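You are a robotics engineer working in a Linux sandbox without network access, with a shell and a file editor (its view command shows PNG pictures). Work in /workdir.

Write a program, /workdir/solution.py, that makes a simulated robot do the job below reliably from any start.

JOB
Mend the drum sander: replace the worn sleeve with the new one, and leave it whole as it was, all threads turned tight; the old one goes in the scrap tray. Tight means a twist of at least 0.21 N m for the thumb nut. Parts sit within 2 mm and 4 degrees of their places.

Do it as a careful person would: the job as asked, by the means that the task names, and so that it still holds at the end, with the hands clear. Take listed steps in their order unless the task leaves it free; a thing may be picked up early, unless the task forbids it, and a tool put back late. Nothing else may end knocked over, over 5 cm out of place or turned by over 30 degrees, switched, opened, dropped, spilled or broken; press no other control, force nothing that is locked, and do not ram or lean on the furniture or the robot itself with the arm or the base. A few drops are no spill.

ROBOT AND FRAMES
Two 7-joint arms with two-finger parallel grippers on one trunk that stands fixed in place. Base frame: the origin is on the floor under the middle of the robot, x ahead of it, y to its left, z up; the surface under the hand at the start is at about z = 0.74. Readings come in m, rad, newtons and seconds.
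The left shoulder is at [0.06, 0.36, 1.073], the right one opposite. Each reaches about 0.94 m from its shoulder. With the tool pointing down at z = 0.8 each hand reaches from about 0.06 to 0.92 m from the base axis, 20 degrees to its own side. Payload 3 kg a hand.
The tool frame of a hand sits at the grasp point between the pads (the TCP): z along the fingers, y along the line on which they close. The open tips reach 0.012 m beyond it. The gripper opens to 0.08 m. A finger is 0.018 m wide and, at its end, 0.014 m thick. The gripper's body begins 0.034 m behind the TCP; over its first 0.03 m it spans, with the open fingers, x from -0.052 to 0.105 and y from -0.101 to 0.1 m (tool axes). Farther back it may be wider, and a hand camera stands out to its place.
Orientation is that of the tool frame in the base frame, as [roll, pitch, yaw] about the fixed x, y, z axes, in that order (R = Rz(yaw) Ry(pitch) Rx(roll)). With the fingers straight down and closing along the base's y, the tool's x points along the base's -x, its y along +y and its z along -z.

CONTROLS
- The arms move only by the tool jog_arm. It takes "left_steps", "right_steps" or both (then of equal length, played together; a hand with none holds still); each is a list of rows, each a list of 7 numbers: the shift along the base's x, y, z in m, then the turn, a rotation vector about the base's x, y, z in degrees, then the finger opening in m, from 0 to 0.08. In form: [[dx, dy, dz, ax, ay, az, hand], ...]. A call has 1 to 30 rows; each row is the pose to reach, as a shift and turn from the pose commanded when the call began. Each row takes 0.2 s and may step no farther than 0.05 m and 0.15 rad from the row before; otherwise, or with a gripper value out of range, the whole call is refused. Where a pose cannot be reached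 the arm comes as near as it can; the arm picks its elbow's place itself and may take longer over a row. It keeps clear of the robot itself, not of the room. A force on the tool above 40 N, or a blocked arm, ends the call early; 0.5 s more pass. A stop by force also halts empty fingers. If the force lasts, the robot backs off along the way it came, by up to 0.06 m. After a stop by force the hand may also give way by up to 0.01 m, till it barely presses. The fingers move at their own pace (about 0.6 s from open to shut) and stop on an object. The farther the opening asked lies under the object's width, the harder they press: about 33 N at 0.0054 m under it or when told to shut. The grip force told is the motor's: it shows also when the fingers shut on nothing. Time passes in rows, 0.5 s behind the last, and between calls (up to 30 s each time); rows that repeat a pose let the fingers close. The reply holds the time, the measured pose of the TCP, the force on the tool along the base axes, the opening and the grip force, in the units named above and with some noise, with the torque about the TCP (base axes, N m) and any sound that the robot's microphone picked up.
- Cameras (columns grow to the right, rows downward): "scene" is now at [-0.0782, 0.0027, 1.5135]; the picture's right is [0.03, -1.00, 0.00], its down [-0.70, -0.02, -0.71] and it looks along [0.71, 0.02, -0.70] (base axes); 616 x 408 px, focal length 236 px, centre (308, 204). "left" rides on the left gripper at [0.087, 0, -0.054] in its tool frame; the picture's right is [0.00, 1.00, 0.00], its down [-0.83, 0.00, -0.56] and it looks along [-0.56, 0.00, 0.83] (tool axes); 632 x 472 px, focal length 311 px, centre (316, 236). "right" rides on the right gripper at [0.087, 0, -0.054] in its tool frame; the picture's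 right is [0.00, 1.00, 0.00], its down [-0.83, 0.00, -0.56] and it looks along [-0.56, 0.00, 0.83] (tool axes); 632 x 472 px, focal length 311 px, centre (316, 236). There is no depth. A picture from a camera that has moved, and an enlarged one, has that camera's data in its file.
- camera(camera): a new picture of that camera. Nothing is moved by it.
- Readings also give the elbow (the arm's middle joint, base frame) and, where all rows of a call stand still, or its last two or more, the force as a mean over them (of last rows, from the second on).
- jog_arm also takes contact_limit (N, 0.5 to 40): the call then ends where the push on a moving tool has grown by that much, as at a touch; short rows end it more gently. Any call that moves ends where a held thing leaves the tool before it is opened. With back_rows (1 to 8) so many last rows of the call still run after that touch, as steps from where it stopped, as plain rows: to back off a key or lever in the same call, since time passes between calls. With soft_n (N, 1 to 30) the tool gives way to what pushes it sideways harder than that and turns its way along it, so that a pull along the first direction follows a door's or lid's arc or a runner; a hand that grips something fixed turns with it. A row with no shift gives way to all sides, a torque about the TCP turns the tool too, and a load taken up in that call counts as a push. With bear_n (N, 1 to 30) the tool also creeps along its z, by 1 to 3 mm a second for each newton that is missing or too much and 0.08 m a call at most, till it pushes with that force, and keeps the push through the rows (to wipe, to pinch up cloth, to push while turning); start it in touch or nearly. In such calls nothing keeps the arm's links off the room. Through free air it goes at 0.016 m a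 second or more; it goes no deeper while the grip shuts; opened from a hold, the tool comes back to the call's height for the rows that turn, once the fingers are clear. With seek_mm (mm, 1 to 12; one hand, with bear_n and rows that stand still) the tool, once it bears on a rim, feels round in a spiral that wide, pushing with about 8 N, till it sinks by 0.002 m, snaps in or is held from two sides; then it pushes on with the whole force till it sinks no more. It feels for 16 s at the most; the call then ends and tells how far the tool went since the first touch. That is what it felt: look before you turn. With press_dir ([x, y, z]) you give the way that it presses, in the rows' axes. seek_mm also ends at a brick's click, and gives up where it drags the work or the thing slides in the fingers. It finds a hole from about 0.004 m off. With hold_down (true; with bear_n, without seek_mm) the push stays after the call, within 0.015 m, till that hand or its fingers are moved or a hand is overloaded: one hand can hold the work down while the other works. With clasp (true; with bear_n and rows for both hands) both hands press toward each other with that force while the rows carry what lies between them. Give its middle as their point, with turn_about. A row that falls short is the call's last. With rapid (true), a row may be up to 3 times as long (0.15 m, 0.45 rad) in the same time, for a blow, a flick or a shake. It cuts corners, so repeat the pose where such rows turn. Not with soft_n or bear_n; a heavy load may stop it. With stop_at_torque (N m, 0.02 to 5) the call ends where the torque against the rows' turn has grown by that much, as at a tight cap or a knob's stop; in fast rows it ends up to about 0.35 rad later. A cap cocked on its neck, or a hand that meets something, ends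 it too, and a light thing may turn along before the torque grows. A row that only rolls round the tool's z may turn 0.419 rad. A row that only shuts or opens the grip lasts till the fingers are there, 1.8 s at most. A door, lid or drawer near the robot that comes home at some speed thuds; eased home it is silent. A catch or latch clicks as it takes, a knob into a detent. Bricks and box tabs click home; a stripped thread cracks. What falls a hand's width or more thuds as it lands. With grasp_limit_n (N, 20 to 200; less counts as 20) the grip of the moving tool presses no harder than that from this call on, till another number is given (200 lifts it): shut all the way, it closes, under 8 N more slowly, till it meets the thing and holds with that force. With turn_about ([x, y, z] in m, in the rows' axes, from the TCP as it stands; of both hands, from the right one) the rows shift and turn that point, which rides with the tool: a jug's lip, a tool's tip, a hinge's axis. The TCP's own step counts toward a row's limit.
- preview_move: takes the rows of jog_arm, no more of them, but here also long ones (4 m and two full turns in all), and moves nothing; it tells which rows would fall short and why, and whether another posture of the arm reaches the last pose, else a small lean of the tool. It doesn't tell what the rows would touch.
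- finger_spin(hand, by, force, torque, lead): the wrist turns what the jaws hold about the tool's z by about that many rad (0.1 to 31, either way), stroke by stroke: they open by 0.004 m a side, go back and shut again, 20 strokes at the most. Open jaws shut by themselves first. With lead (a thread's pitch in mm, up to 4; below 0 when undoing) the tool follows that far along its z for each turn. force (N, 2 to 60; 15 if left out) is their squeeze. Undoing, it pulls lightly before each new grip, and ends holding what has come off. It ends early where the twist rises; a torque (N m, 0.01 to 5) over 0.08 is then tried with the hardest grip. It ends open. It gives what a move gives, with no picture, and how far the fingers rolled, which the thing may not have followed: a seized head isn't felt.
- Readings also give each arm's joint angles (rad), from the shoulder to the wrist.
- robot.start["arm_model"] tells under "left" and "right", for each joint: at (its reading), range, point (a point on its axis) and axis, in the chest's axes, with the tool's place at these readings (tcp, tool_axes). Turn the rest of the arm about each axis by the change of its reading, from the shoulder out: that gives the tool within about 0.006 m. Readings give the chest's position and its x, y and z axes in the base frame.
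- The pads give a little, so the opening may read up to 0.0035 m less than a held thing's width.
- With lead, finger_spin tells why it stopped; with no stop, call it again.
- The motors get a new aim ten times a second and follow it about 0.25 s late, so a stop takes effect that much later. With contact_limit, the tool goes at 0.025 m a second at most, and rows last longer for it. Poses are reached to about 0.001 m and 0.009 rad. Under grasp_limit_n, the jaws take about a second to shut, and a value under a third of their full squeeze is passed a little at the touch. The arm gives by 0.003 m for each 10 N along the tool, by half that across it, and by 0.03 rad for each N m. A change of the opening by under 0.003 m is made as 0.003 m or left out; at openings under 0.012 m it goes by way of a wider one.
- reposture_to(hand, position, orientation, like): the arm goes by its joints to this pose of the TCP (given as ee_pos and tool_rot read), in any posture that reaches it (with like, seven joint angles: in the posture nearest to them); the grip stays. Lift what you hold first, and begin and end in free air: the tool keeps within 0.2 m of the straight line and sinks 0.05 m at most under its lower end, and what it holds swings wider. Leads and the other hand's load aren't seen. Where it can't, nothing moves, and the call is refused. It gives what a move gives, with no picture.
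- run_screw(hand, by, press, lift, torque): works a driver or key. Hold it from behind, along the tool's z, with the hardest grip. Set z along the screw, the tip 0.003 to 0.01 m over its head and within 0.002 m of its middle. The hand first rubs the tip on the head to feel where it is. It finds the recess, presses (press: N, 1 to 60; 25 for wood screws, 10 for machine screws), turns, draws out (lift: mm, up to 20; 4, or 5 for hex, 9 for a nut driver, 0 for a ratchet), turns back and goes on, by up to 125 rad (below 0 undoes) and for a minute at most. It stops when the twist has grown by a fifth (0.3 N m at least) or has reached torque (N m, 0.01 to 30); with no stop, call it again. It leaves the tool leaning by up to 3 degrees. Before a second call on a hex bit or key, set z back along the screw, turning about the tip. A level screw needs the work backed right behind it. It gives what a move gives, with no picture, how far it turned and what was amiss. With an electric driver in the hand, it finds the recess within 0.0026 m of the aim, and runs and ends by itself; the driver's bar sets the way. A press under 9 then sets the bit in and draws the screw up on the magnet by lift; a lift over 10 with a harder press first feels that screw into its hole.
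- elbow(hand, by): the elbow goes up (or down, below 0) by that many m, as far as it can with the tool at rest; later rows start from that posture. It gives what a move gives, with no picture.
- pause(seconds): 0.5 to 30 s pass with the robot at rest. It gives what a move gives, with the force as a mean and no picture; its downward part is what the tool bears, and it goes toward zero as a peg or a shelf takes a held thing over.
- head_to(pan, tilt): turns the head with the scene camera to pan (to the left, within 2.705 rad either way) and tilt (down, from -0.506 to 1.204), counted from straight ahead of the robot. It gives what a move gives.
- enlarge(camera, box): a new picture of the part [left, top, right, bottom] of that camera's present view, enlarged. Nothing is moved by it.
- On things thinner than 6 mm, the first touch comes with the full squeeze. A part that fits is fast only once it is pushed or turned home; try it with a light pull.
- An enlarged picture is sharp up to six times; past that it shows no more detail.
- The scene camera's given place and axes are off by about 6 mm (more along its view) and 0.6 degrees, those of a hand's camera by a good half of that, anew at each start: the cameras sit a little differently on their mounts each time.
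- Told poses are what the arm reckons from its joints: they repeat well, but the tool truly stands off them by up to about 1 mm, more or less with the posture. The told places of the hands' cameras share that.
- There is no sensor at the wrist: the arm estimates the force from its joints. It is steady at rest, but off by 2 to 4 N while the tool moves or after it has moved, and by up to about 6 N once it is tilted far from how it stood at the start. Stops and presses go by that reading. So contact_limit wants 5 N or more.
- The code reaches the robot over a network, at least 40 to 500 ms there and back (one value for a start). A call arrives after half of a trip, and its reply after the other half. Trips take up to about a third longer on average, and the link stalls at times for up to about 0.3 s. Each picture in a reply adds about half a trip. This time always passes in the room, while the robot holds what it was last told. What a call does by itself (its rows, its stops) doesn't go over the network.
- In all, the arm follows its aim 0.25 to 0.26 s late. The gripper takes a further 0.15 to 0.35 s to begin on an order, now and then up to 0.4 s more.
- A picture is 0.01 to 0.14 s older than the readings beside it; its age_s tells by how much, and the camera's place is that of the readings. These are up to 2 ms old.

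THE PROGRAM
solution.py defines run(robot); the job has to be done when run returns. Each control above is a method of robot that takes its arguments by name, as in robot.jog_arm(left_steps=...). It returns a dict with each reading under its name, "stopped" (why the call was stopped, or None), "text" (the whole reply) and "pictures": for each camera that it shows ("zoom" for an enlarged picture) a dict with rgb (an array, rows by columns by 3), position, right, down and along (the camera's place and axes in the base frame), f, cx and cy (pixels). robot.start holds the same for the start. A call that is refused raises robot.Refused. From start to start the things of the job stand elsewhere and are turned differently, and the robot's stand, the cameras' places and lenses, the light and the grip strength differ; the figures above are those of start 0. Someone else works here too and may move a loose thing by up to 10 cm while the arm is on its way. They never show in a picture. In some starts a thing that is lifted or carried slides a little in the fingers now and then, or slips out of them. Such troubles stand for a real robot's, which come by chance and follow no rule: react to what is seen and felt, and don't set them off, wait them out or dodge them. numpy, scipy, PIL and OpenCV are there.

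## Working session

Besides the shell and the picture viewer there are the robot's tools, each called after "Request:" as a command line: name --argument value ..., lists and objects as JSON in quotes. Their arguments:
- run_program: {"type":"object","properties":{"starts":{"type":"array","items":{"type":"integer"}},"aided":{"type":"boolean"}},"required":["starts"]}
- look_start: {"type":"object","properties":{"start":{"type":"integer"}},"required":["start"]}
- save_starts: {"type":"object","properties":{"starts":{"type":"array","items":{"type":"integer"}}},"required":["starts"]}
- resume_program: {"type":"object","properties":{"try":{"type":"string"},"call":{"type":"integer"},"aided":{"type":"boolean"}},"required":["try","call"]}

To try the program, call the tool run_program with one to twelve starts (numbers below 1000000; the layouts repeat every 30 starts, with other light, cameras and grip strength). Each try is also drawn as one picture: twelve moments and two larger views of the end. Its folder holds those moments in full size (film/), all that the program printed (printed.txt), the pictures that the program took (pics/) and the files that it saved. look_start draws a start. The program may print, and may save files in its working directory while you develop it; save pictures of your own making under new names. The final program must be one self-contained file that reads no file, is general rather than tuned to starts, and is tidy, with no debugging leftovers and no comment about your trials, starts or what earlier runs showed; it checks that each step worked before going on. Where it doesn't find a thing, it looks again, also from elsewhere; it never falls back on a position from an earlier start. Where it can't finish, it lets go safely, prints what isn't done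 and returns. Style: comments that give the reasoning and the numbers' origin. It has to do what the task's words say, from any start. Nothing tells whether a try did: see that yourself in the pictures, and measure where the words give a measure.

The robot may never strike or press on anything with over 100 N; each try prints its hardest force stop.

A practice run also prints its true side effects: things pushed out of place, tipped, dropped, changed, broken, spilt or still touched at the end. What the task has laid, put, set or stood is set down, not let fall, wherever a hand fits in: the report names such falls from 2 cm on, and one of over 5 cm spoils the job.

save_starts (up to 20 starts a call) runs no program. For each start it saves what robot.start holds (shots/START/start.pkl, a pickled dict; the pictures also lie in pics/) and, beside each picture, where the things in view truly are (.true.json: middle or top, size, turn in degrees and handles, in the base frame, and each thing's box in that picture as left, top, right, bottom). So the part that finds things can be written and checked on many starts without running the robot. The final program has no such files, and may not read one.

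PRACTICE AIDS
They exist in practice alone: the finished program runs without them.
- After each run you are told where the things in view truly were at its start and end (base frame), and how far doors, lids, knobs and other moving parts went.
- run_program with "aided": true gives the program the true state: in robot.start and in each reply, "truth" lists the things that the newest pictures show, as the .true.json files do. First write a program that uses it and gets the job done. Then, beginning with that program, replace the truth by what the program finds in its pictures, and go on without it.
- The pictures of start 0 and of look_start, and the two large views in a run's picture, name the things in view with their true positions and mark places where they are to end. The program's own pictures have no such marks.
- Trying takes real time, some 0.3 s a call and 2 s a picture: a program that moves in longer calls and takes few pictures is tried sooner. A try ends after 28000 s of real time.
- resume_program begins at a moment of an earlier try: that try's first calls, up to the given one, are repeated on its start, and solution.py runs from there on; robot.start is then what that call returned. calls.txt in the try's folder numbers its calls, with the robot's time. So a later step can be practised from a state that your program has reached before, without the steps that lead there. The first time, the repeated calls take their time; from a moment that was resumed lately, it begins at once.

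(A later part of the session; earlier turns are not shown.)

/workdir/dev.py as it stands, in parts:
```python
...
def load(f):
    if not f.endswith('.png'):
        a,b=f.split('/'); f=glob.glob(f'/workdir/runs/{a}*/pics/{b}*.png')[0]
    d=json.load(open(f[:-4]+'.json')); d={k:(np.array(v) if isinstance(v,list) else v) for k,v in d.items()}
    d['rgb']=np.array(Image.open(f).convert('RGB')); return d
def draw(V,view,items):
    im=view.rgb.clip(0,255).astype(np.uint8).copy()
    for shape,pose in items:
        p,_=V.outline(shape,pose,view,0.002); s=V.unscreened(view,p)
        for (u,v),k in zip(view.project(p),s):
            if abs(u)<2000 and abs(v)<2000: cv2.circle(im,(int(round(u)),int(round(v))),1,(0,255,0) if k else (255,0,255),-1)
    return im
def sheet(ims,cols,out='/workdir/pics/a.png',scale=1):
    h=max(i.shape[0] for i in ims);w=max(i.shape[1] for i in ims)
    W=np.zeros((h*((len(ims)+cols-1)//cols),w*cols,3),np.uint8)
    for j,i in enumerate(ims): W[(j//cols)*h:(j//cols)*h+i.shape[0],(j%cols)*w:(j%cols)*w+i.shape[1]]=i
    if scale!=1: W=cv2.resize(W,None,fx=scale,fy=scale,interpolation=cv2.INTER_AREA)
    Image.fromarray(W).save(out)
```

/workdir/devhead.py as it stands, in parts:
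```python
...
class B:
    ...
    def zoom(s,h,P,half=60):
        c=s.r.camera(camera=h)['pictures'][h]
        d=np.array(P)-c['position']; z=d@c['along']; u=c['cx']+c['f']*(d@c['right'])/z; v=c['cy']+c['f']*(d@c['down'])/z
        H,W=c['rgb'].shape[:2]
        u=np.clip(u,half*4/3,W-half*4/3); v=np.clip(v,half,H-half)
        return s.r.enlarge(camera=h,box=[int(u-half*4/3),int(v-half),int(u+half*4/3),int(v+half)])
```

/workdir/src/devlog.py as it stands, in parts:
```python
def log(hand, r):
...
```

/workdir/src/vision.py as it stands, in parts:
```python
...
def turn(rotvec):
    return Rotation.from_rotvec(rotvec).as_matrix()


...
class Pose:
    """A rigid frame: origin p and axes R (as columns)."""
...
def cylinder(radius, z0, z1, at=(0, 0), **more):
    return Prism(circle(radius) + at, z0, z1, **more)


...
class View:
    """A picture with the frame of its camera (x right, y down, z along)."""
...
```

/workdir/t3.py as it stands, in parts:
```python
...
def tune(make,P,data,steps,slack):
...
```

```bash
cd /workdir && cat src/job.py; cat dev.py last.py
```

```text
def hand_points(gap):
    boxes = [((-0.052, 0.04), (-0.101, 0.101), (-0.11, -0.034)), ((0.04, 0.105), (-0.03, 0.03), (-0.11, -0.034))]
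    for s in (-1, 1):
        boxes += [((-0.009, 0.009), (s * gap / 2, s * (gap / 2 + 0.015)), (-0.005, TIP)),
                  ((-0.01, 0.01), (s * gap / 2, s * (gap / 2 + 0.03)), (-0.034, -0.012))]
    lines = [[np.linspace(a, b, int(abs(b - a) / 0.014) + 2) for a, b in box] for box in boxes]
    return np.vstack([np.stack(np.meshgrid(*three), -1).reshape(-1, 3) for three in lines])


def clearance(points, obstacles):
    return min(solid.distance(pose.inward(points)) for shape, pose in obstacles for solid in shape)


class Job:
    def __init__(self, robot):
        self.robot = robot
        readings = dict(robot.start)
        readings.update(robot.pause(seconds=0.5))  #DEV
        self.hands = [Hand(robot, side, readings) for side in ('left', 'right')]
        self.scene = None
        self.scene_mount = Pose()
        self.sander = None
        self.tray = None
        self.seat_z = {}
        self.loose = {}
        self.active = None

    @property
    def bench_z(self):
        return self.sander.p[2] - SEAT

    # Getting about

    def rise(self, hand, part=None):
        """Goes straight up till the fingers and what they hold pass over the spindle."""
        z = self.sander.p[2] + STUD_TOP + (0.015 + part.hold if part in (WORN, NEW) else 0.042)
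        if hand.aim.p[2] < z - 0.003:
            hand.move(Pose([*hand.aim.p[:2], z], hand.aim.R), 0.025)
        return z

    def travel(self, hand, goal, part=None):
        for other in self.hands:
            if other is not hand and other is self.active:
                self.rest(other)
        self.active = hand
        if np.linalg.norm((goal.p - hand.aim.p)[:2]) > 0.02 or np.linalg.norm(rotvec_of(goal.R @ hand.aim.R.T)) > 0.1:
            z = self.rise(hand, part)
            if goal.p[2] < z - 0.003:
                hand.move(Pose([*goal.p[:2], z], goal.R), 0.025)
        hand.move(goal, 0.025)

    def rest(self, hand):
        if self.sander is not None:
            self.rise(hand)
        hand.move(Pose([0.45, -0.42 * hand.inward, 1.08], down(0)))
        self.active = None

    def nearest_hand(self, *points):
        return min(self.hands, key=lambda hand: max(hand.stretch(Pose(p, down(0))) for p in points))

    def obstacles(self, but=None):
        things = [(part.shape, pose) for part, pose in self.loose.items() if part is not but]
        return things + [(HOUSING + STACK + STANDS, self.sander)] + ([(TRAY, self.tray)] if self.tray else [])

    def free_pose(self, hand, point, part):
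        """The upright hand at this point, turned as little as it takes to keep 2 cm from all around."""
        points, obstacles = hand_points(part.width + 0.02), self.obstacles(but=part)
        poses = [Pose(point, down(yaw * DEG * hand.inward)) for yaw in sorted(range(-75, 196, 15), key=abs)]
        rooms = [min(clearance(pose.outward(points), obstacles), 0.02) for pose in poses]
        return poses[np.argmax(rooms)], max(rooms)

    # Looking

    def look_scene(self, around=None):
        if around is None:
            self.scene = View(self.robot.camera(camera='scene')['pictures']['scene'], self.scene_mount)
            return self.scene
        reply = self.robot.enlarge(camera='scene', box=box_around(self.scene, around))
        return View(reply['pictures']['zoom'], self.scene_mount)

    def look_bench(self):
        middle = self.sander.p * [1, 1, 0] if self.sander else np.array([0.68, 0, 0])
        return self.look_scene(hull([block(-0.27, 0.15, -0.45, 0.45, BENCH_Z, BENCH_Z + 0.12)], Pose(middle), 0))

    def find_sander(self):
        for pan in (0, 0.25, -0.25):
            self.robot.head_to(pan=pan, tilt=0.8)
            self.look_scene()
            view = self.look_bench()
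            guesses = [Pose([0.68, pan, BENCH_Z + SEAT], turn(yaw * DEG * UP)) for yaw in range(-40, 41, 8)]
            pose, match = locate(HOUSING + STACK, guesses, view, [0.2, 0.3, 0], [0.02, 0.02, 0.001, 1e-3, 1e-3, 0.1], step=0.006)
            dbg('sander', pose.p, rotvec_of(pose.R), match)  #DEV
            if match > GOOD:
                self.sander = Pose(pose.p, turn(rotvec_of(pose.R) * UP))
                return
        raise Trouble('the sander is not to be seen')

    def calibrate(self, hand):
        nut = NUT.seat + 0.01
        for back, side in ((0.06, 0.0), (0.03, 0.05), (0.09, -0.03)):
            self.travel(hand, hand.within_reach(Pose(self.sander.p + [-back, -side * hand.inward, nut + 0.1], down(0))))
            far = hand.look()
            pose, match = locate(HOUSING + STACK, [self.sander], far, [0.045, 0.045, 0.015], [0.01] * 3 + [0.006, 0.006, 0.05], step=0.003)
            dbg('far', pose.p, rotvec_of(pose.R), match)  #DEV
            if match > GOOD:
                break
        else:
            raise Trouble(f'the {hand.side} camera does not find the sander')
        heading = turn(rotvec_of(pose.R) * UP)
        views, places = [far], [pose.p]
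        for yaw in (-50, 205, 125, 40):
            hand.move(Pose(places[0] + (nut + 0.04) * UP, down(yaw * DEG * hand.inward)))
            view = hand.look(hull(STACK, Pose(places[0]), 0.012))
            seen, match = locate(STACK, spun(Pose(places[0])), view, [0.024, 0.024, 0.006], [0.01] * 3 + [0.006, 0.006, 1])
            dbg('near', seen.p, match)  #DEV
            if match > GOOD:
                views, places, pose = views + [view], places + [seen.p], seen
        if len(views) < 4:
            raise Trouble(f'the {hand.side} camera does not see the spindle clearly')
        # place as seen = true place - camera axes * camera's offset
        rows = np.vstack([np.c_[np.eye(3), -view.told.R] for view in views[1:]])
        axis = np.linalg.lstsq(rows, np.concatenate(places[1:]) - np.tile(places[0], len(views) - 1), rcond=0.1)[0][:3] + places[0]
        hand.opening = 0.015
        hand.move(Pose(axis + (nut + 0.04) * UP, hand.aim.R))
        self.touch(hand, 0.04)
        axis[2] = hand.pose.p[2] - TIP - NUT.seat - NUT.height
        offset = np.mean([(axis - place) @ view.told.R for view, place in zip(views[1:], places[1:])], 0)
        for view in views:
            view.frame = view.told * Pose(offset)
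        pose, match = fit(STACK, Pose(axis, turn(rotvec_of(pose.R) * UP)), views, [0.003, 0.003, 1e-6, 0.001, 0.001, 1],
                          mount_slack=[0.004] * 3 + [0.006] * 3, reach=0.0015)
        hand.mount = far.told.inverse() * far.frame
        dbg('calibrated', hand.side, pose.p, match, hand.mount.p, rotvec_of(hand.mount.R))  #DEV
        if np.linalg.norm(hand.mount.p) > 0.02:
            raise Trouble('the nut was not felt where it was seen')
        self.seat_z[hand] = pose.p[2]
        self.scene_mount = self.scene_mount.shifted((pose.p - self.sander.p) @ self.scene.told.R)
        self.sander = Pose(pose.p, heading)
        self.rise(hand)

    def touch(self, hand, depth):
        """Lowers the hand onto something. The force reading drifts, so a stop counts once it comes twice."""
        lowest, last = hand.aim.p[2] - depth, np.inf
        for _ in range(6):
            if not hand.feel((lowest - hand.aim.p[2]) * UP, 6, 0.001):
                break
            if abs(hand.pose.p[2] - last) < 0.0008:
                return
            last = hand.pose.p[2]
            hand.move(hand.aim.shifted(0.002 * UP))
        raise Trouble('nothing was felt under the hand')

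    def work_pose(self, hand, height):
        return Pose([*self.sander.p[:2], self.seat_z[hand] + height], down(45 * DEG * hand.inward))

    def seat_pose(self, hand, height=0.0):
        return Pose([*self.sander.p[:2], self.seat_z[hand] + height])

    def find_spindle(self, hand, shape, held=()):
        guess = self.seat_pose(hand)
        for spread in (0.006, 0.03, 0.11):
            view = hand.look(hull(shape, guess, spread))
            view.screens += held
            pose, match = locate(shape, [guess], view, [spread, spread, 0], [0.005, 0.005, 1e-4, 1e-3, 1e-3, 1e-6], step=max(0.001, spread / 40))
            dbg('spindle', pose.p, pose.p - guess.p, match)  #DEV
            if match > GOOD:
                view.screens += [([solid for solid in shape if solid not in DRUM], pose)]
                stud, match = fit(DRUM, pose, [view], [0.001, 0.001, 1e-6, 1e-6, 1e-6, 1e-6], reach=0.001)
                dbg('  stud', stud.p - guess.p, match)  #DEV
                self.sander = Pose([*(stud if match > GOOD else pose).p[:2], self.sander.p[2]], self.sander.R)
                return
        raise Trouble('the spindle does not look as it should')

    def on_spindle(self, hand, part):
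        """The part's pose if it sits on the spindle, else None."""
        guess = self.seat_pose(hand, part.seat + (0.004 if part is NUT else 0))
        view = hand.look(hull(part.shape, guess, 0.014))
        view.screens += [(STUD, self.seat_pose(hand))] if part is not NUT else []
        pose, match = locate(part.shape, part.guesses(guess), view, [0.003, 0.003, 0.006 if part is NUT else 0.001],
                             part.slack([0.001, 0.001, 0.003], [0.003, 0.003]), step=0.001)
        dbg('on_spindle', part.name, pose.p - self.seat_pose(hand, part.seat).p, match)  #DEV
        return pose if match > GOOD else None

    def in_hand(self, hand, part):
        """The pose of the held part in the tool frame."""
        self.check_held(hand, part)
        grip = hand.pose * Pose(R=FINGERS_DOWN)
        for tilts, spread in (((0,), 0.006), (range(-40, 41, 8), 0.012)):
            guesses = [grip * Pose(R=turn([0, tilt * DEG, 0])) * Pose(-part.hold * UP) for tilt in tilts]
            view = hand.look(np.vstack([hull(part.shape, guess, spread) for guess in guesses]))
            pose, match = locate(part.shape, [g for guess in guesses for g in part.guesses(guess)], view, [spread, 0.001, spread],
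                                 part.slack([0.005, 0.001, 0.005], [0.01, 0.2]), grip.R, step=0.001)
            held = hand.pose.inverse() * pose
            dbg('in_hand', part.name, held.p - part.hold * UP, held.R[:2, 2] / DEG, match, truth(part, pose))  #DEV
            if match > GOOD:
                return Pose(held.p, turn(bend(-UP, held.R[:, 2])) @ FINGERS_DOWN)
        raise Trouble(f'the {part.name} is not to be made out in the fingers')

    def check_held(self, hand, part):
        if abs(hand.gap - part.width + 0.001) > 0.004:
            raise Trouble(f'the {part.name} is not in the fingers')

    def find_tray(self, view):
        count, labels, stats, _ = cv2.connectedComponentsWithStats(is_blue(view.rgb).astype(np.uint8))
        for label in 1 + np.argsort(-stats[1:, cv2.CC_STAT_AREA])[:3]:
            points = view.on_level(np.argwhere(labels == label)[:, ::-1], self.bench_z + 0.02)
            middle, sides, angle = cv2.minAreaRect((1000 * points[:, :2]).astype(np.float32))
            dbg('tray', middle, sides, angle)  #DEV
            if 90 < min(sides) and max(sides) < 175:
                self.tray = Pose([middle[0] / 1000, middle[1] / 1000, self.bench_z], turn(wrapped(angle * DEG, np.pi / 2) * UP))
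                return True
        return False

    def search(self, part, view, middle, spread, step):
        guess = Pose([*middle[:2], self.bench_z])
        shifts = grid([*spread, 0], step)
        tint = cv2.blur(part.coloured(view.rgb).astype(np.float32), (7, 7))
        shifts = shifts[sample(tint, view.project(guess.p + part.height / 2 * UP + shifts)[:, None])[:, 0] > 0.5]
        if not len(shifts):
            return None
        scores = sweep(part.shape, guess, view, shifts, step)
        fits = [locate(part.shape, part.guesses(guess.shifted(shifts[i])), view, [2 * step, 2 * step, 0],
                       part.slack([0.005, 0.005, 0.0005], [0.003, 0.003]), step=step / 2, count=1) for i in peaks(scores, shifts, 0.01, 5)]
        pose, match = max(fits, key=lambda result: result[1], default=(guess, 0))
        dbg('search', part.name, pose.p, [round(float(m), 2) for _, m in fits], truth(part, pose))  #DEV
        return pose if match > GOOD else None

    def parking_place(self, hand, part):
        view = self.look_bench()
        self.find_tray(view)
        sleeve = self.search(NEW, view, self.sander.p - [0.08, 0, 0], [0.22, 0.45], 0.004)
        if sleeve:
            self.loose[NEW] = sleeve
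        cell = 0.005
        places = grid([0.35, 0.35, 0], cell) + [*self.sander.p[:2], self.bench_z]
        side = round(len(places) ** 0.5)
        colour = np.log(sample(view.rgb, view.project(places).reshape(side, side, 2)) + 5)
        change = colour - np.median(colour[colour[..., 0] > colour[..., 2] + 0.3], 0)
        bare = (np.ptp(change, axis=2) < 0.3) & (np.abs(change[..., 1]) < 0.5)
        room = cell * cv2.distanceTransform(cv2.medianBlur(bare.astype(np.uint8), 3), cv2.DIST_L2, 5).ravel()
        cv2.imwrite(f'bare_{part.name[:5]}.png', np.hstack([np.exp(colour)[..., ::-1], np.dstack([bare * 255] * 3)]))  #DEV
        cost = np.linalg.norm(places - self.sander.p, axis=1) - 2 * room.clip(max=0.08)
        for i in np.argsort(cost):
            if room[i] > 0.045 and hand.stretch(Pose(places[i], down(0))) < REACH - 0.03:
                pose, free = self.free_pose(hand, places[i] + part.hold * UP, part)
                if free >= 0.02:
                    dbg('parking', places[i] - self.sander.p, room[i])  #DEV
                    return places[i], pose.R
        raise Trouble(f'there is no free place for the {part.name}')

    # Handling

    def grip(self, hand, part, goal):
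        """From just above, goes down round the part and shuts the fingers on it."""
        if hand.feel(goal.p + 0.002 * UP - hand.aim.p, 10, 0.004):
            raise Trouble(f'the fingers met something on the way to the {part.name}')
        hand.settle(goal)
        hand.set_fingers(0.0, grasp_limit_n=part.squeeze)
        self.check_held(hand, part)

    def set_down(self, hand, part, place, R):
        upright = Pose(place, R @ FINGERS_DOWN)
        self.travel(hand, Pose(place + (part.hold + 0.04) * UP, R), part)
        goal = upright * self.in_hand(hand, part).inverse()
        hand.move(goal.shifted(0.005 * UP), 0.015)
        for _ in range(3):
            if hand.feel(goal.p - 0.004 * UP - hand.aim.p, 6, 0.001) and hand.pose.p[2] < goal.p[2] + 0.0025:
                break
        self.check_held(hand, part)
        hand.set_fingers(part.width + 0.02)
        self.loose[part] = Pose(place)
        self.rise(hand)

    def unscrew(self, hand, pose):
        force = 25
        for _ in range(8):
            goal = Pose(pose.p + (NUT.hold + 0.002) * UP, down(lean_and_yaw(hand.aim.R)[1]))
            hand.move(goal, 0.01)
            hand.settle(goal)
            hand.spin(by=-4 * np.pi, force=force, lead=-PITCH)
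            if hand.opening == 0:
                return
            hand.move(self.work_pose(hand, STUD_TOP + 0.03))
            before, pose = pose, self.on_spindle(hand, NUT)
            if pose is None:
                break
            if pose.p[2] < before.p[2] + 0.001:
                force = 60
        raise Trouble('the thumb nut did not come off in the fingers')

    def take_off(self, hand, part):
        """Lifts the part off the spindle; False if it is no longer there."""
        hand.opening = part.width + 0.02
        self.travel(hand, self.work_pose(hand, STUD_TOP + 0.03))
        pose = self.on_spindle(hand, part)
        if pose is None:
            self.find_spindle(hand, BENEATH[part])
            return False
        if part is NUT:
            self.unscrew(hand, pose)
        else:
            self.grip(hand, part, Pose([*pose.p[:2], self.seat_z[hand] + part.seat + part.hold], hand.aim.R))
        if hand.feel((self.seat_z[hand] + STUD_TOP + part.hold + 0.008 - hand.aim.p[2]) * UP, 30, 0.004):
            raise Trouble(f'the {part.name} did not come off')
        self.check_held(hand, part)
        self.rise(hand, part)
        self.in_hand(hand, part)
        return True

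    def lay_aside(self, part):
        hand = self.nearest_hand(self.sander.p)
        if self.take_off(hand, part):
            self.set_down(hand, part, *self.parking_place(hand, part))

    def scrap_worn(self):
        if not self.find_tray(self.look_bench()):
            raise Trouble('the scrap tray is not to be seen')
        hand = self.nearest_hand(self.sander.p, self.tray.p)
        if not self.take_off(hand, WORN):
            hand = self.fetch(WORN, self.tray.p)
        self.travel(hand, Pose(self.tray.p + 0.2 * UP, down(0)), WORN)
        self.find_tray(hand.look())
        self.set_down(hand, WORN, self.tray.p + TRAY_FLOOR * UP, down(0))

    def fetch(self, part, bound_for):
        pose = self.search(part, self.look_bench(), self.sander.p - [0.08, 0, 0], [0.22, 0.45], 0.004)
        if pose is None:
            raise Trouble(f'the {part.name} is not to be seen')
        hand = self.nearest_hand(pose.p, bound_for)
        hand.opening = part.width + 0.02
        goal, _ = self.free_pose(hand, pose.p + part.hold * UP, part)
        above = (part.height - part.hold + TIP + 0.015) * UP
        self.travel(hand, goal.shifted(above))
        pose = self.search(part, hand.look(hull(part.shape, pose, 0.02)), pose.p, [0.02, 0.02], 0.0015)
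        if pose is None:
            raise Trouble(f'the {part.name} is no longer where it was')
        goal = Pose(pose.p + part.hold * UP, goal.R)
        hand.move(goal.shifted(above - 0.008 * UP))
        self.grip(hand, part, goal)
        self.loose.pop(part, None)
        return hand

    def put_on(self, part):
        hand = self.fetch(part, self.sander.p)
        self.travel(hand, self.work_pose(hand, STUD_TOP + part.hold + (0.015 if part is NEW else 0.03)), part)
        home = part.seat + (0.008 if part is NUT else 0)
        for _ in range(4):
            held = self.in_hand(hand, part)
            self.find_spindle(hand, BENEATH[part], [(part.shape, hand.pose * held)])
            goal = self.work_pose(hand, home) * Pose(R=FINGERS_DOWN) * held.inverse()
            mouth = goal.shifted(((0.069 if part is NEW else STUD_TOP) + 0.003 - home) * UP)
            above = Pose([*mouth.p[:2], hand.aim.p[2]], mouth.R)
            hand.move(above)
            hand.move(mouth, 0.01)
            hand.settle(mouth)
            for _ in range(5):
                before = hand.pose.p[2]
                stopped = hand.feel((goal.p[2] - 0.003 - hand.aim.p[2]) * UP, 20 if part is NEW else 7, 0.003 if part is NEW else 0.0015)
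                if not stopped or hand.pose.p[2] < goal.p[2] + 0.002 or hand.pose.p[2] > before - 0.001:
                    break
            self.check_held(hand, part)
            dbg('inserted', part.name, hand.pose.p - goal.p)  #DEV
            if hand.pose.p[2] < goal.p[2] + 0.003:
                break
            hand.move(above, 0.01)
        else:
            raise Trouble(f'the {part.name} does not go onto the spindle')
        hand.set_fingers(part.width + 0.016)
        hand.move(Pose(self.work_pose(hand, STUD_TOP + 0.03).p, hand.aim.R), 0.015)
        if self.on_spindle(hand, part) is None:
            raise Trouble(f'the {part.name} is not on its seat')

    def tighten(self):
        hand = self.nearest_hand(self.sander.p)
        hand.opening = NUT.width + 0.016
        confirmed = 0
        for _ in range(10):
            self.travel(hand, self.work_pose(hand, STUD_TOP + 0.03))
            pose = self.on_spindle(hand, NUT)
            if pose is None:
                raise Trouble('the thumb nut is not on the spindle')
            if confirmed >= 2 and pose.p[2] < self.seat_z[hand] + NUT.seat + 0.0012:
                return
            goal = Pose(pose.p + NUT.hold * UP, hand.aim.R)
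            hand.move(goal, 0.01)
            hand.settle(goal)
            why = hand.spin(by=6 * np.pi, force=20, lead=PITCH, torque=TIGHT)
            confirmed = confirmed + 1 if 'torque asked' in (why or '') else 0
        raise Trouble('the thumb nut does not come tight')

    def let_go(self):
        hand = self.active
        if hand:
            hand.set_fingers(0.07)
            self.rise(hand)


def run(robot):
    robot = Spy(robot)  #DEV
    job = Job(robot)
    for hand in job.hands:
        job.rest(hand)
    job.find_sander()
    for hand in sorted(job.hands, key=lambda hand: hand is job.nearest_hand(job.sander.p)):
        job.calibrate(hand)
    steps = [lambda: job.lay_aside(NUT), lambda: job.lay_aside(WASHER), job.scrap_worn,
             lambda: job.put_on(NEW), lambda: job.put_on(WASHER), lambda: job.put_on(NUT), job.tighten]
    for step in steps:
        for _ in range(2):
            try:
                step()
                break
            except Trouble as trouble:
                print(trouble)
                dbg('TROUBLE', trouble)  #DEV
                job.let_go()
        else:
            return
    job.rest(job.active)
    print('done')
import json,glob,sys,numpy as np,cv2
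from PIL import Image
def load(f):
    if not f.endswith('.png'):
        a,b=f.split('/'); f=glob.glob(f'/workdir/runs/{a}*/pics/{b}*.png')[0]
    d=json.load(open(f[:-4]+'.json')); d={k:(np.array(v) if isinstance(v,list) else v) for k,v in d.items()}
    d['rgb']=np.array(Image.open(f).convert('RGB')); return d
def draw(V,view,items):
    im=view.rgb.clip(0,255).astype(np.uint8).copy()
    for shape,pose in items:
        p,_=V.outline(shape,pose,view,0.002); s=V.unscreened(view,p)
        for (u,v),k in zip(view.project(p),s):
            if abs(u)<2000 and abs(v)<2000: cv2.circle(im,(int(round(u)),int(round(v))),1,(0,255,0) if k else (255,0,255),-1)
    return im
def sheet(ims,cols,out='/workdir/pics/a.png',scale=1):
    h=max(i.shape[0] for i in ims);w=max(i.shape[1] for i in ims)
    W=np.zeros((h*((len(ims)+cols-1)//cols),w*cols,3),np.uint8)
    for j,i in enumerate(ims): W[(j//cols)*h:(j//cols)*h+i.shape[0],(j%cols)*w:(j%cols)*w+i.shape[1]]=i
    if scale!=1: W=cv2.resize(W,None,fx=scale,fy=scale,interpolation=cv2.INTER_AREA)
    Image.fromarray(W).save(out)
import sys,glob
from PIL import Image
# last.py run cols idx...   (indices into the run's pictures, start pictures left out)
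run=glob.glob(f'runs/{sys.argv[1]}*')[0]; cols=int(sys.argv[2])
fs=sorted(f for f in glob.glob(run+'/pics/*.png') if '/000_' not in f)
sel=[fs[int(i)] for i in sys.argv[3:]] if len(sys.argv)>3 else fs
print([f.split('/')[-1] for f in sel])
W=Image.new('RGB',(632*cols,472*((len(sel)+cols-1)//cols)))
for j,f in enumerate(sel): W.paste(Image.open(f).rotate(0 if 'scene' in f else 180),((j%cols)*632,(j//cols)*472))
W.save('pics/a.png')
```

```bash
cd /workdir && awk -F'[][]' '$2>=120' runs/012_start21/log.txt | cut -c1-230 | head -120; ls runs/012_start21/pics | tail -40 | grep png | tr '\n' ' '
```

```text
[120] 450 l move<travel<fetch [0.6494, -0.148, 0.9286] lean [-0.2  0.5] yaw 0 F [1.0, 0.1, 0.2] Mz 0.08 gap 0.0643 0.1 
[121] 452 l move<travel<fetch [0.6497, -0.1477, 0.8367] lean [-0.1  0.1] yaw 0 F [0.4, -0.2, 0.8] Mz 0.06 gap 0.0643 0.2 
[122] search new sleeve [ 0.6488 -0.1448  0.74  ] [0.95, 0.38, 0.32, 0.34, 0.2] truth [0.648, -0.146, 0.775] tilt 0 err [ 0.8  1.2 -0. ]
[123] 454 l move<fetch<put_on [0.6491, -0.1448, 0.8286] lean [-0.2  0.1] yaw 0 F [0.7, -0.7, 1.4] Mz 0.15 gap 0.0643 0.1 
[124] 457 l feel<grip<fetch [0.6488, -0.1449, 0.8027] lean [-0.1  0.1] yaw 0 F [0.5, -1.0, 1.6] Mz 0.17 gap 0.0643 0.1 
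[125] 458 l settle<grip<fetch [0.6489, -0.1449, 0.802] lean [-0.1  0.1] yaw 0 F [0.9, -1.1, 1.6] Mz 0.15 gap 0.0643 0.0 
[126] 459 l settle<grip<fetch [0.6489, -0.1448, 0.801] lean [-0.1  0.1] yaw 0 F [1.2, -1.1, 2.1] Mz 0.2 gap 0.0643 0.0 
[127] 462 l set_fingers<grip<fetch [0.6488, -0.145, 0.8015] lean [-0.2  0.1] yaw 0 F [0.5, -1.0, 2.7] Mz 0.2 gap 0.043 20.0 
[128] 465 l move<rise<travel [0.6487, -0.1454, 0.9415] lean [-0.3  0.3] yaw -0 F [0.4, -0.3, 1.0] Mz 0.1 gap 0.0106 0.1 ['heard: thud', 'stopped in row 6 (left hand): the held thing left the tool; the commanded pose is now the mea
[128] TROUBLE the left hand was stopped: stopped in row 6 (left hand): the held thing left the tool; the commanded pose is now the measured one
[129] 467 l set_fingers<let_go<run [0.6489, -0.1454, 0.9416] lean [-0.3  0.4] yaw 0 F [0.5, -0.1, 0.0] Mz 0.13 gap 0.0702 0.0 
[130] search new sleeve [ 0.6482 -0.148   0.7397] [0.9, 0.92, 0.41, 0.46, 0.49] truth [0.647, -0.146, 0.775] tilt 0 err [ 1.2 -2.  -0.3]
[131] 470 l move<travel<fetch [0.6481, -0.1479, 0.8364] lean [-0.2 -0. ] yaw 0 F [2.2, -0.7, 2.3] Mz 0.1 gap 0.0642 0.0 
[132] search new sleeve [ 0.6483 -0.145   0.7396] [0.95, 0.38, 0.31, 0.33, 0.2] truth [0.647, -0.146, 0.775] tilt 0 err [ 1.3  1.  -0.4]
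[133] 472 l move<fetch<put_on [0.6481, -0.1453, 0.8289] lean [-0.2 -0. ] yaw 0 F [0.0, -0.8, 2.3] Mz 0.01 gap 0.0642 0.0 
[134] 474 l feel<grip<fetch [0.6483, -0.1455, 0.8031] lean [-0.2 -0. ] yaw 0 F [0.6, -0.9, 2.2] Mz 0.13 gap 0.0642 0.1 
[135] 476 l settle<grip<fetch [0.6485, -0.1446, 0.8014] lean [-0.2 -0. ] yaw 0 F [0.9, -1.1, 2.4] Mz 0.1 gap 0.0642 0.0 
[136] 477 l settle<grip<fetch [0.6485, -0.1446, 0.8005] lean [-0.2 -0. ] yaw 0 F [0.2, -0.7, 2.0] Mz 0.15 gap 0.0642 0.0 
[137] 478 l settle<grip<fetch [0.6484, -0.1456, 0.8003] lean [-0.2 -0. ] yaw 0 F [-0.3, -0.1, 1.8] Mz 0.08 gap 0.0642 0.1 
[138] 480 l settle<grip<fetch [0.6485, -0.1456, 0.8005] lean [-0.2 -0. ] yaw 0 F [-0.2, -0.1, 1.8] Mz 0.06 gap 0.0642 0.0 
[139] 481 l settle<grip<fetch [0.6485, -0.1445, 0.8005] lean [-0.2 -0. ] yaw 0 F [0.0, -1.0, 1.1] Mz 0.0 gap 0.0642 0.1 
[140] 484 l set_fingers<grip<fetch [0.6485, -0.1446, 0.8008] lean [-0.2 -0. ] yaw 0 F [-0.1, -0.5, 0.9] Mz 0.0 gap 0.0421 20.5 
[141] 486 l move<rise<travel [0.6478, -0.1444, 0.9635] lean [-0.2 -0.1] yaw 0 F [1.0, 0.1, -0.8] Mz 0.13 gap 0.0421 20.5 
[142] 489 l move<travel<put_on [0.7002, 0.0968, 0.9631] lean [-0.1 -0. ] yaw -45 F [0.6, -2.6, -0.4] Mz 0.24 gap 0.0419 21.3 
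[143] in_hand new sleeve [-0.0001  0.0001  0.0001] [ 0.0352 -0.0025] 0.7185706 truth [0.7, 0.095, 0.938] tilt 0 err [ 0.3  1.7 -1. ]
[144] spindle [0.6988 0.0976 0.7957] [-0.0014  0.0013  0.    ] 0.6355533
[144]   stud [-0.0014  0.0012  0.    ] 0.6437333
[145] 492 l move<put_on<<lambda> [0.6987, 0.0975, 0.963] lean [-0.1 -0. ] yaw -45 F [1.9, -2.2, 0.8] Mz 0.27 gap 0.0419 20.7 
[146] 494 l move<put_on<<lambda> [0.699, 0.0977, 0.9287] lean [-0.1  0.1] yaw -45 F [1.0, -1.2, 1.5] Mz 0.25 gap 0.0419 20.8 
[147] 496 l feel<put_on<<lambda> [0.6995, 0.0971, 0.9188] lean [-0.3 -0.2] yaw -45 F [1.8, -0.4, 1.5] Mz 0.13 gap 0.0419 21.1 ["stopped in row 8 (left hand): the force on the tool changed by as much as was asked; the commanded pos
[148] 499 l feel<put_on<<lambda> [0.6998, 0.0967, 0.9163] lean [-0.1 -0.1] yaw -45 F [2.6, -1.2, -0.1] Mz 0.14 gap 0.0426 22.4 ["stopped in row 6 (left hand): the force on the tool changed by as much as was asked; the commanded po
[149] 501 l feel<put_on<<lambda> [0.6996, 0.097, 0.9136] lean [-0.5 -0.3] yaw -45 F [0.9, -1.1, 0.3] Mz 0.18 gap 0.0426 22.6 ["stopped in row 6 (left hand): the force on the tool changed by as much as was asked; the commanded pose
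[150] 503 l feel<put_on<<lambda> [0.7001, 0.0967, 0.9065] lean [-0.3 -0.1] yaw -45 F [1.5, 0.0, 1.1] Mz 0.19 gap 0.0426 22.3 ["stopped in row 7 (left hand): the force on the tool changed by as much as was asked; the commanded pose
[151] 505 l feel<put_on<<lambda> [0.6998, 0.0968, 0.9002] lean [-0.2 -0.1] yaw -45 F [0.3, -0.2, -3.5] Mz 0.22 gap 0.0426 22.4 ["stopped in row 6 (left hand): the force on the tool changed by as much as was asked; the commanded po
[151] inserted new sleeve [ 0.0011 -0.0008  0.0434]
[152] 508 l move<put_on<<lambda> [0.6979, 0.0979, 0.9654] lean [0.1 0.1] yaw -45 F [0.3, -0.3, -0.6] Mz -0.02 gap 0.0419 20.7 
[153] in_hand new sleeve [-0.0009 -0.0002  0.0002] [-0.784   0.1129] 0.8668971 truth [0.697, 0.097, 0.941] tilt 2 err [ 1.7 -0.1 -1.8]
[154] spindle [0.6926 0.1022 0.7957] [-0.0062  0.0046  0.    ] 0.48301974
[155] spindle [0.6919 0.1027 0.7957] [-0.007   0.0051  0.    ] 0.6504411
[155]   stud [-0.007   0.0051  0.    ] 0.63704824
[156] 511 l move<put_on<<lambda> [0.6893, 0.1051, 0.965] lean [-0.3 -0.6] yaw -45 F [2.3, -2.0, 0.4] Mz 0.05 gap 0.0419 20.8 
[157] 513 l move<put_on<<lambda> [0.6897, 0.1052, 0.9313] lean [-0.3 -0.6] yaw -45 F [0.8, -1.6, 1.4] Mz 0.15 gap 0.0419 20.9 
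[158] 514 l settle<put_on<<lambda> [0.6908, 0.1042, 0.9297] lean [-0.3 -0.6] yaw -45 F [0.6, -0.3, 2.0] Mz 0.12 gap 0.0419 21.0 
[159] 515 l settle<put_on<<lambda> [0.6908, 0.1042, 0.9296] lean [-0.3 -0.6] yaw -45 F [0.5, -0.3, 2.0] Mz 0.12 gap 0.0419 20.4 
[160] 517 l settle<put_on<<lambda> [0.6897, 0.1032, 0.9284] lean [-0.3 -0.6] yaw -45 F [1.4, -0.8, 0.8] Mz 0.12 gap 0.0419 20.6 
[161] 518 l settle<put_on<<lambda> [0.6905, 0.1041, 0.9282] lean [-0.3 -0.6] yaw -45 F [0.8, -1.8, 0.2] Mz 0.06 gap 0.0419 20.8 
[162] 519 l settle<put_on<<lambda> [0.6909, 0.1043, 0.9293] lean [-0.3 -0.6] yaw -45 F [0.7, -1.7, -0.1] Mz 0.0 gap 0.0419 20.7 
[163] 521 l feel<put_on<<lambda> [0.6913, 0.1042, 0.9245] lean [-0.6 -0.7] yaw -45 F [0.8, -0.8, 1.0] Mz 0.01 gap 0.0419 20.9 ["stopped in row 6 (left hand): the force on the tool changed by as much as was asked; the commanded pos
[164] 523 l feel<put_on<<lambda> [0.6914, 0.1044, 0.9243] lean [-0.3 -0.5] yaw -45 F [2.0, 0.0, 0.9] Mz 0.07 gap 0.0419 20.5 ["stopped in row 5 (left hand): the force on the tool changed by as much as was asked; the commanded pose
[164] inserted new sleeve [0.0008 0.0004 0.0674]
[165] 525 l move<put_on<<lambda> [0.6903, 0.1036, 0.9625] lean [-0.3 -0.5] yaw -45 F [0.4, -1.4, -1.0] Mz 0.03 gap 0.0419 20.5 
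[166] in_hand new sleeve [-0.0013 -0.0002 -0.0007] [-0.158  -0.0803] 0.81272745 truth [0.69, 0.103, 0.939] tilt 1 err [ 1.4 -0.7 -1.8]
[167] spindle [0.6912 0.1031 0.7957] [-0.0006  0.0004 -0.    ] 0.64216286
[167]   stud [-0.0006  0.0004 -0.    ] 0.64317924
[168] 528 l move<put_on<<lambda> [0.6905, 0.1036, 0.9624] lean [0.1 0. ] yaw -44 F [-0.3, -1.9, -1.1] Mz -0.02 gap 0.0419 20.6 
[169] 530 l move<put_on<<lambda> [0.6901, 0.104, 0.9279] lean [0.1 0. ] yaw -45 F [1.1, 0.4, 1.5] Mz 0.15 gap 0.0419 20.1 
[170] 531 l settle<put_on<<lambda> [0.6901, 0.104, 0.928] lean [0.1 0. ] yaw -44 F [1.2, 0.4, 1.4] Mz 0.13 gap 0.0419 20.9 
[171] 532 l settle<put_on<<lambda> [0.6901, 0.104, 0.928] lean [0.1 0. ] yaw -44 F [1.2, 0.4, 1.4] Mz 0.15 gap 0.0419 20.8 
[172] 534 l settle<put_on<<lambda> [0.6901, 0.104, 0.928] lean [0.1 0. ] yaw -44 F [1.1, 0.4, 1.4] Mz 0.15 gap 0.0419 20.4 
[173] 535 l settle<put_on<<lambda> [0.6912, 0.1049, 0.9278] lean [0.1 0. ] yaw -44 F [1.0, -0.4, 1.1] Mz 0.12 gap 0.0419 20.4 
[174] 536 l settle<put_on<<lambda> [0.6899, 0.1037, 0.9279] lean [0.1 0. ] yaw -44 F [1.2, -0.1, -0.3] Mz 0.07 gap 0.0419 20.4 
[175] 539 l feel<put_on<<lambda> [0.6905, 0.1036, 0.9242] lean [-0.1 -0.2] yaw -45 F [1.0, -1.0, 0.6] Mz 0.08 gap 0.0419 20.6 ["stopped in row 7 (left hand): the force on the tool changed by as much as was asked; the commanded pos
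[176] 541 l feel<put_on<<lambda> [0.6907, 0.1038, 0.9239] lean [-0.2 -0.1] yaw -45 F [0.9, -1.2, 1.9] Mz 0.11 gap 0.0419 20.5 ["stopped in row 6 (left hand): the force on the tool changed by as much as was asked; the commanded pos
[176] inserted new sleeve [ 0.0003 -0.0005  0.0679]
[177] 543 l move<put_on<<lambda> [0.6894, 0.1043, 0.9627] lean [-0.2  0.2] yaw -45 F [0.3, -1.6, -0.6] Mz 0.11 gap 0.0419 21.1 
[178] in_hand new sleeve [-0.0017 -0.     -0.0004] [0.1646 0.0518] 0.86020947 truth [0.688, 0.104, 0.939] tilt 1 err [ 2.4 -0.9 -1.9]
[179] spindle [0.6922 0.1019 0.7957] [ 0.001  -0.0011  0.    ] 0.50058484
[180] spindle [0.6915 0.1031 0.7957] [ 0.0002  0.     -0.    ] 0.647539
[180]   stud [ 0.0003 -0.0001 -0.    ] 0.6384659
[181] 546 l move<put_on<<lambda> [0.6895, 0.1043, 0.9624] lean [0.3 0.2] yaw -45 F [0.4, -1.8, -0.8] Mz 0.12 gap 0.0419 21.3 
[182] 548 l move<put_on<<lambda> [0.6893, 0.1051, 0.9282] lean [0.3 0.2] yaw -45 F [0.0, -1.3, 1.6] Mz 0.28 gap 0.0419 20.8 
[183] 549 l settle<put_on<<lambda> [0.6903, 0.1038, 0.9282] lean [0.3 0.2] yaw -45 F [0.2, -0.9, 1.7] Mz 0.26 gap 0.0419 20.6 
[184] 552 l feel<put_on<<lambda> [0.6905, 0.1039, 0.924] lean [0.1 0. ] yaw -45 F [1.4, -1.2, 1.2] Mz 0.35 gap 0.0419 20.8 ["stopped in row 7 (left hand): the force on the tool changed by as much as was asked; the commanded pose n
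[185] 554 l feel<put_on<<lambda> [0.6912, 0.1038, 0.9236] lean [0.1 0. ] yaw -45 F [0.5, -0.9, 1.3] Mz 0.29 gap 0.0419 20.6 ["stopped in row 5 (left hand): the force on the tool changed by as much as was asked; the commanded pose 
[185] inserted new sleeve [ 0.0007 -0.0002  0.0673]
[186] 555 l move<put_on<<lambda> [0.6899, 0.1036, 0.9623] lean [0.1 0.3] yaw -45 F [0.0, -1.7, -0.3] Mz 0.01 gap 0.0419 20.8 
[186] TROUBLE the new sleeve does not go onto the spindle
[187] 557 l set_fingers<let_go<run [0.6899, 0.1037, 0.9623] lean [0.1 0.3] yaw -45 F [-0.1, -1.7, -0.2] Mz 0.0 gap 0.0701 0.1 
114_zoom.png 119_zoom.png 123_zoom.png 130_zoom.png 134_left.png 136_zoom.png 141_zoom.png 144_zoom.png 153_zoom.png 155_zoom.png 167_zoom.png 168_zoom.png 178_zoom.png 179_zoom.png 180_zoom.png 191_zoom.png 192_zoom.png 204_zoom.png 205_zoom.png 206_zoom.png 
```

```bash
cd /workdir && python - <<'E'
from PIL import Image
import glob
fs=[f'runs/012_start21/pics/{n}_zoom.png' for n in (141,144,153,155)]
import os
print(sorted(os.listdir('runs/012_start21/pics'))[-45:])
E
sed -n 135,160p runs/012_start21/calls.txt | cut -c1-150
```

```text
['099_zoom.png', '110_zoom.json', '110_zoom.png', '111_zoom.json', '111_zoom.png', '114_zoom.json', '114_zoom.png', '119_zoom.json', '119_zoom.png', '123_zoom.json', '123_zoom.png', '130_zoom.json', '130_zoom.png', '134_left.json', '134_left.png', '136_zoom.json', '136_zoom.png', '141_zoom.json', '141_zoom.png', '144_zoom.json', '144_zoom.png', '153_zoom.json', '153_zoom.png', '155_zoom.json', '155_zoom.png', '167_zoom.json', '167_zoom.png', '168_zoom.json', '168_zoom.png', '178_zoom.json', '178_zoom.png', '179_zoom.json', '179_zoom.png', '180_zoom.json', '180_zoom.png', '191_zoom.json', '191_zoom.png', '192_zoom.json', '192_zoom.png', '204_zoom.json',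 '204_zoom.png', '205_zoom.json', '205_zoom.png', '206_zoom.json', '206_zoom.png']
135 475.6 s jog_arm
136 476.9 s jog_arm
137 478.2 s jog_arm
138 479.5 s jog_arm
139 480.8 s jog_arm
140 483.8 s jog_arm
141 486.2 s jog_arm
142 489.4 s jog_arm
143 489.8 s enlarge
144 490.4 s enlarge
145 492.0 s jog_arm
146 493.9 s jog_arm
147 496.5 s jog_arm
148 498.6 s jog_arm
149 500.6 s jog_arm
150 502.9 s jog_arm
151 505.0 s jog_arm
152 507.5 s jog_arm
153 507.9 s enlarge
154 508.6 s enlarge
155 509.2 s enlarge
156 510.9 s jog_arm
157 512.7 s jog_arm
158 514.0 s jog_arm
159 515.3 s jog_arm
160 516.6 s jog_arm
```

```bash
cd /workdir && python - <<'E'
from PIL import Image
fs=[f'runs/012_start21/pics/{n}_zoom.png' for n in (167,168,178,180)]
W=Image.new('RGB',(632*2,472*2))
for j,f in enumerate(fs): W.paste(Image.open(f).rotate(180),((j%2)*632,(j//2)*472))
W.save('pics/a.png')
E
```

```text
(no output)
```

View /workdir/pics/a.png

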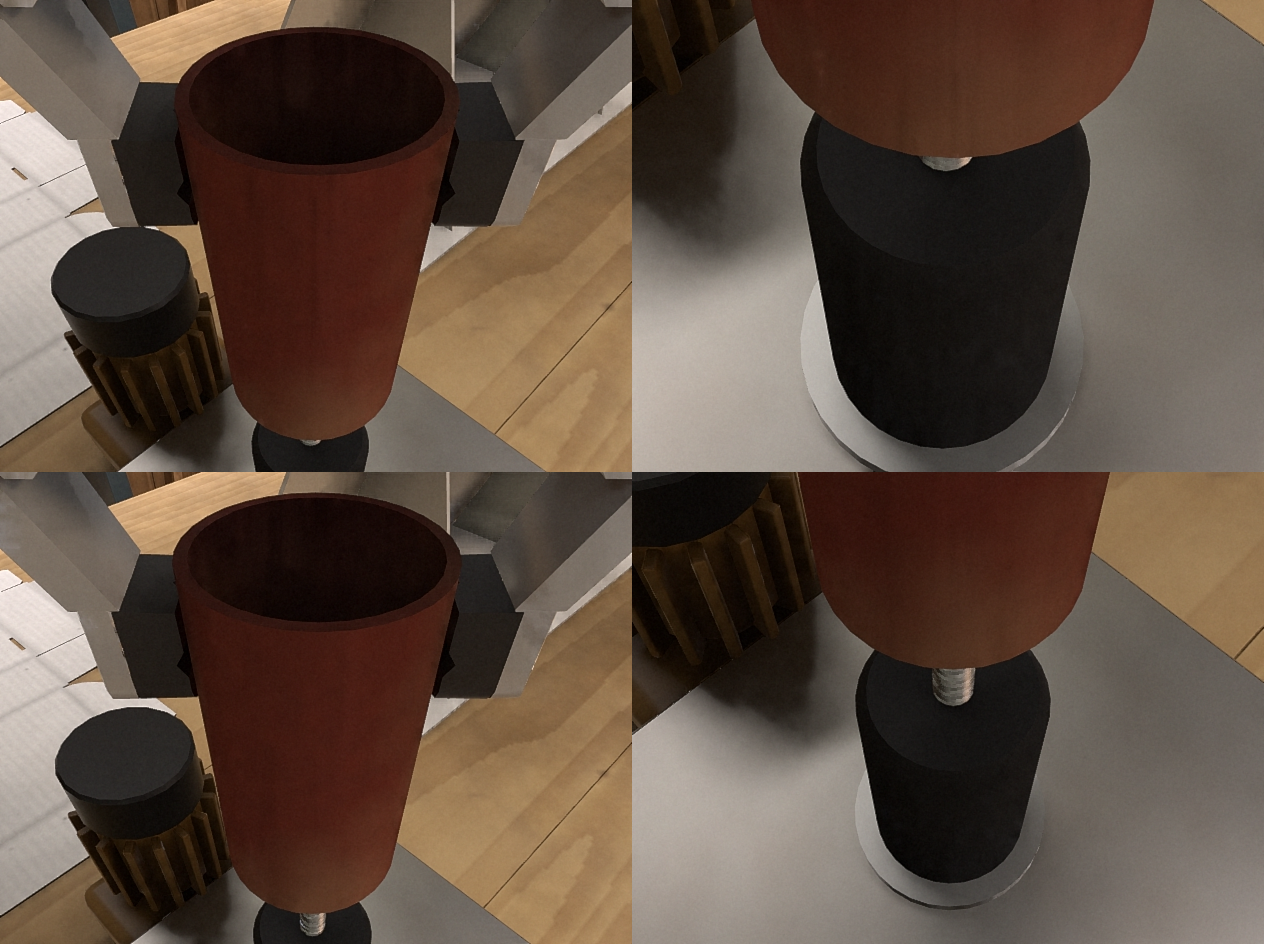

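```bash
cd /workdir && cat t3.py | head -60; grep -h "calibrated\|  stud\|spindle \[" runs/012_start*/log.txt | cut -c1-200
```

```text
import sys; sys.path.insert(0,'src')
import vision as V; from vision import *; from dev import *
np.set_printoptions(precision=4,suppress=True,linewidth=200)
def nut(z,r=0.0152,k=0.006,b=0.0043,h=0.02): return [Prism(ring(r,10),z+k,z+h,bore=b),cylinder(0.009,z,z+k,drawn='')]
def stack(rw=0.023,rs=0.022,t=0.005,L=0.07,**k): return [cylinder(rs,0.07-L,0.075-t,drawn='side foot'),cylinder(rw,0.075-t,0.075)]+nut(0.075,**k)
def cost(shape,pose,v):
    p,d=outline(shape,pose,v,0.001); s=unscreened(v,p);p=p[s];d=d[s]
    m,c=nearest_edges(v,v.project(p),normals_at(v,p,d),4)
    return np.mean(c*np.exp(-m**2/2))
def tune(make,P,data,steps,slack):
    def ev(P):
        sh=make(**P); out=[]
        for v,pose in data:
            q,_=fit(sh,pose,[v],slack,reach=0.0007); out.append((cost(sh,q,v),q))
        return np.mean([o[0] for o in out]),[o[1] for o in out]
    best,_=ev(P)
    for sc in (4,2,1,0.5):
        for k in steps:
            for sg in (1,-1):
                while True:
                    Q=dict(P);Q[k]+=sg*sc*steps[k]; c,ps=ev(Q)
                    if c>best+0.001: best=c;P=Q;data=[(d[0],p) for d,p in zip(data,ps)]
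                    else: break
    print(round(best,3),{k:round(v*1000,2) for k,v in P.items()}); return P,data
if __name__=='__main__':
  N={7:[0.7,-0.105],21:[0.7,0.095],8:[0.7,-0.055]}
  data=[];sl=[.01,.01,.01,.006,.006,1]
  for s in N:
    fs=sorted(glob.glob(f'runs/011_start{s}/pics/*zoom.png'))[1:]
    ms=[]
    for i,f in enumerate(fs):
        v=View(load(f))
        pose,m=locate(stack(),spun(Pose([*N[s],0.796])),v,[.012]*3,sl); ms.append(m)
        if i%4==0: data.append((v,pose))
    print(s,np.array(ms).round(2))
  tune(stack,dict(rw=0.023,rs=0.022,t=0.005,r=0.0152,k=0.006,b=0.0043,h=0.02),data,dict(rw=5e-5,rs=5e-5,r=5e-5,b=5e-5,k=1e-4,t=1e-4,h=1e-4),sl)
[23] calibrated right [ 0.6498 -0.006   0.7956] 0.18011214 [0.0008 0.0003 0.0021] [-0.0045  0.0008 -0.0028]
[40] calibrated left [ 0.6498 -0.0047  0.7964] 0.8668676 [ 0.0013 -0.002   0.0019] [ 0.0022 -0.0021  0.0005]
[23] calibrated right [0.6998 0.0955 0.7963] 0.7234488 [ 0.0015  0.0032 -0.0001] [-0.0006 -0.0011 -0.0003]
[40] calibrated left [0.7002 0.0963 0.7957] 0.53708935 [0.0022 0.0001 0.008 ] [-0.0012 -0.0039  0.0036]
[144] spindle [0.6988 0.0976 0.7957] [-0.0014  0.0013  0.    ] 0.6355533
[144]   stud [-0.0014  0.0012  0.    ] 0.6437333
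[154] spindle [0.6926 0.1022 0.7957] [-0.0062  0.0046  0.    ] 0.48301974
[155] spindle [0.6919 0.1027 0.7957] [-0.007   0.0051  0.    ] 0.6504411
[155]   stud [-0.007   0.0051  0.    ] 0.63704824
[167] spindle [0.6912 0.1031 0.7957] [-0.0006  0.0004 -0.    ] 0.64216286
[167]   stud [-0.0006  0.0004 -0.    ] 0.64317924
[179] spindle [0.6922 0.1019 0.7957] [ 0.001  -0.0011  0.    ] 0.50058484
[180] spindle [0.6915 0.1031 0.7957] [ 0.0002  0.     -0.    ] 0.647539
[180]   stud [ 0.0003 -0.0001 -0.    ] 0.6384659
[23] calibrated left [ 0.6999 -0.1043  0.7959] 0.86302817 [0.0011 0.0022 0.0079] [ 0.0022 -0.0024  0.0015]
[40] calibrated right [ 0.6998 -0.1046  0.7958] 0.7453656 [-0.0003  0.0029  0.0052] [ 0.0015 -0.0031  0.0059]
[143] spindle [ 0.6984 -0.1055  0.7958] [-0.0014 -0.0009 -0.    ] 0.59828275
[144] spindle [ 0.6985 -0.1054  0.7958] [-0.0014 -0.0008 -0.    ] 0.6445983
[144]   stud [-0.0013 -0.0007 -0.    ] 0.665511
[172] spindle [ 0.6992 -0.1045  0.7958] [0.0007 0.0009 0.    ] 0.7558027
[172]   stud [0.0007 0.0009 0.    ] 0.0
[199] spindle [ 0.6989 -0.1046  0.7958] [-0.0004 -0.0001  0.    ] 0.65998423
[199]   stud [-0.0004 -0.0001  0.    ] 0.0
[23] calibrated left [ 0.7002 -0.0552  0.7961] 0.7083573 [-0.0037 -0.0056  0.0029] [-0.0005  0.0009  0.0023]
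[40] calibrated right [ 0.7004 -0.0556  0.7961] 0.7306236 [0.0029 0.0043 0.0057] [ 0.0021 -0.0004 -0.0038]
[149] spindle [ 0.699  -0.0567  0.7961] [-0.0014 -0.0012  0.    ] 0.60218364
[149]   stud [-0.0014 -0.0012  0.    ] 0.60013115
[176] spindle [ 0.7001 -0.0552  0.7961] [0.0011 0.0015 0.    ] 0.8043851
[176]   stud [0.0011 0.0015 0.    ] 0.0
[202] spindle [ 0.7    -0.0555  0.7961] [-0.0001 -0.0003  0.    ] 0.83497417
[202]   stud [-0.0001 -0.0003  0.    ] 0.0
```

```bash
cd /workdir && cat > t6.py <<'E'
import sys; sys.path.insert(0,'src')
from t3 import *
import re
def mount(run,side):
    for l in open(f'runs/{run}/log.txt'):
        if 'calibrated '+side in l:
            a=re.findall(r'\[([^\]]*)\]',l)
            f=lambda s:np.array([float(x) for x in s.split()])
            return f(a[1]),Pose(f(a[2]),turn(f(a[3])))
def picno(run,call):
    # picture file taken by a call
    calls=[l.split() for l in open(f'runs/{run}/calls.txt') if l[0].isdigit()]
    cam=[int(c[0]) for c in calls if c[3] in('enlarge',)]
    fs=sorted(glob.glob(f'runs/{run}/pics/*zoom.png'))
    return fs[cam.index(call)]
if __name__=='__main__':
    data=[]
    for run,side,call in (('012_start21','left',144),('012_start7','right',143),('012_start7','right',144),('012_start8','right',149)):
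        p,m=mount(run,side); v=View(load(picno(run,call)),m)
        tcp=v.told*Pose() 
        v.screens=[([cylinder(0.0228,0.105,0.18)],Pose(p))]
        data.append((v,Pose(p)))
    def drum(r=0.0195,zt=0.064,rt=0.017,z=0.069,rf=0.025,zf=-0.003):
        return [cylinder(r,0,zt,drawn='side foot'),cylinder(rt,zt,z,drawn='top'),cylinder(rf,zf,0,drawn='top')]
    P,d=tune(drum,dict(r=0.0195,zt=0.064,rt=0.017,z=0.069,rf=0.025),data,dict(r=5e-5,rt=1e-4,z=1e-4,rf=1e-4),[2e-4,2e-4,2e-4,1e-6,1e-6,1e-6])
    for (v,p),(v,q) in zip(data,d): print(q.p-p.p)
    sheet([draw(V,v,[(drum(**P),p)])[::-1,::-1] for v,p in d],2)
E
python t6.py
```

```text
0.862 {'r': 19.42, 'zt': 64.0, 'rt': 17.0, 'z': 68.8, 'rf': 24.9}
[-0.0001 -0.     -0.0002]
[-0.0001  0.0003 -0.0002]
[-0.0001  0.0004 -0.0002]
[-0.      0.0001  0.0001]
```

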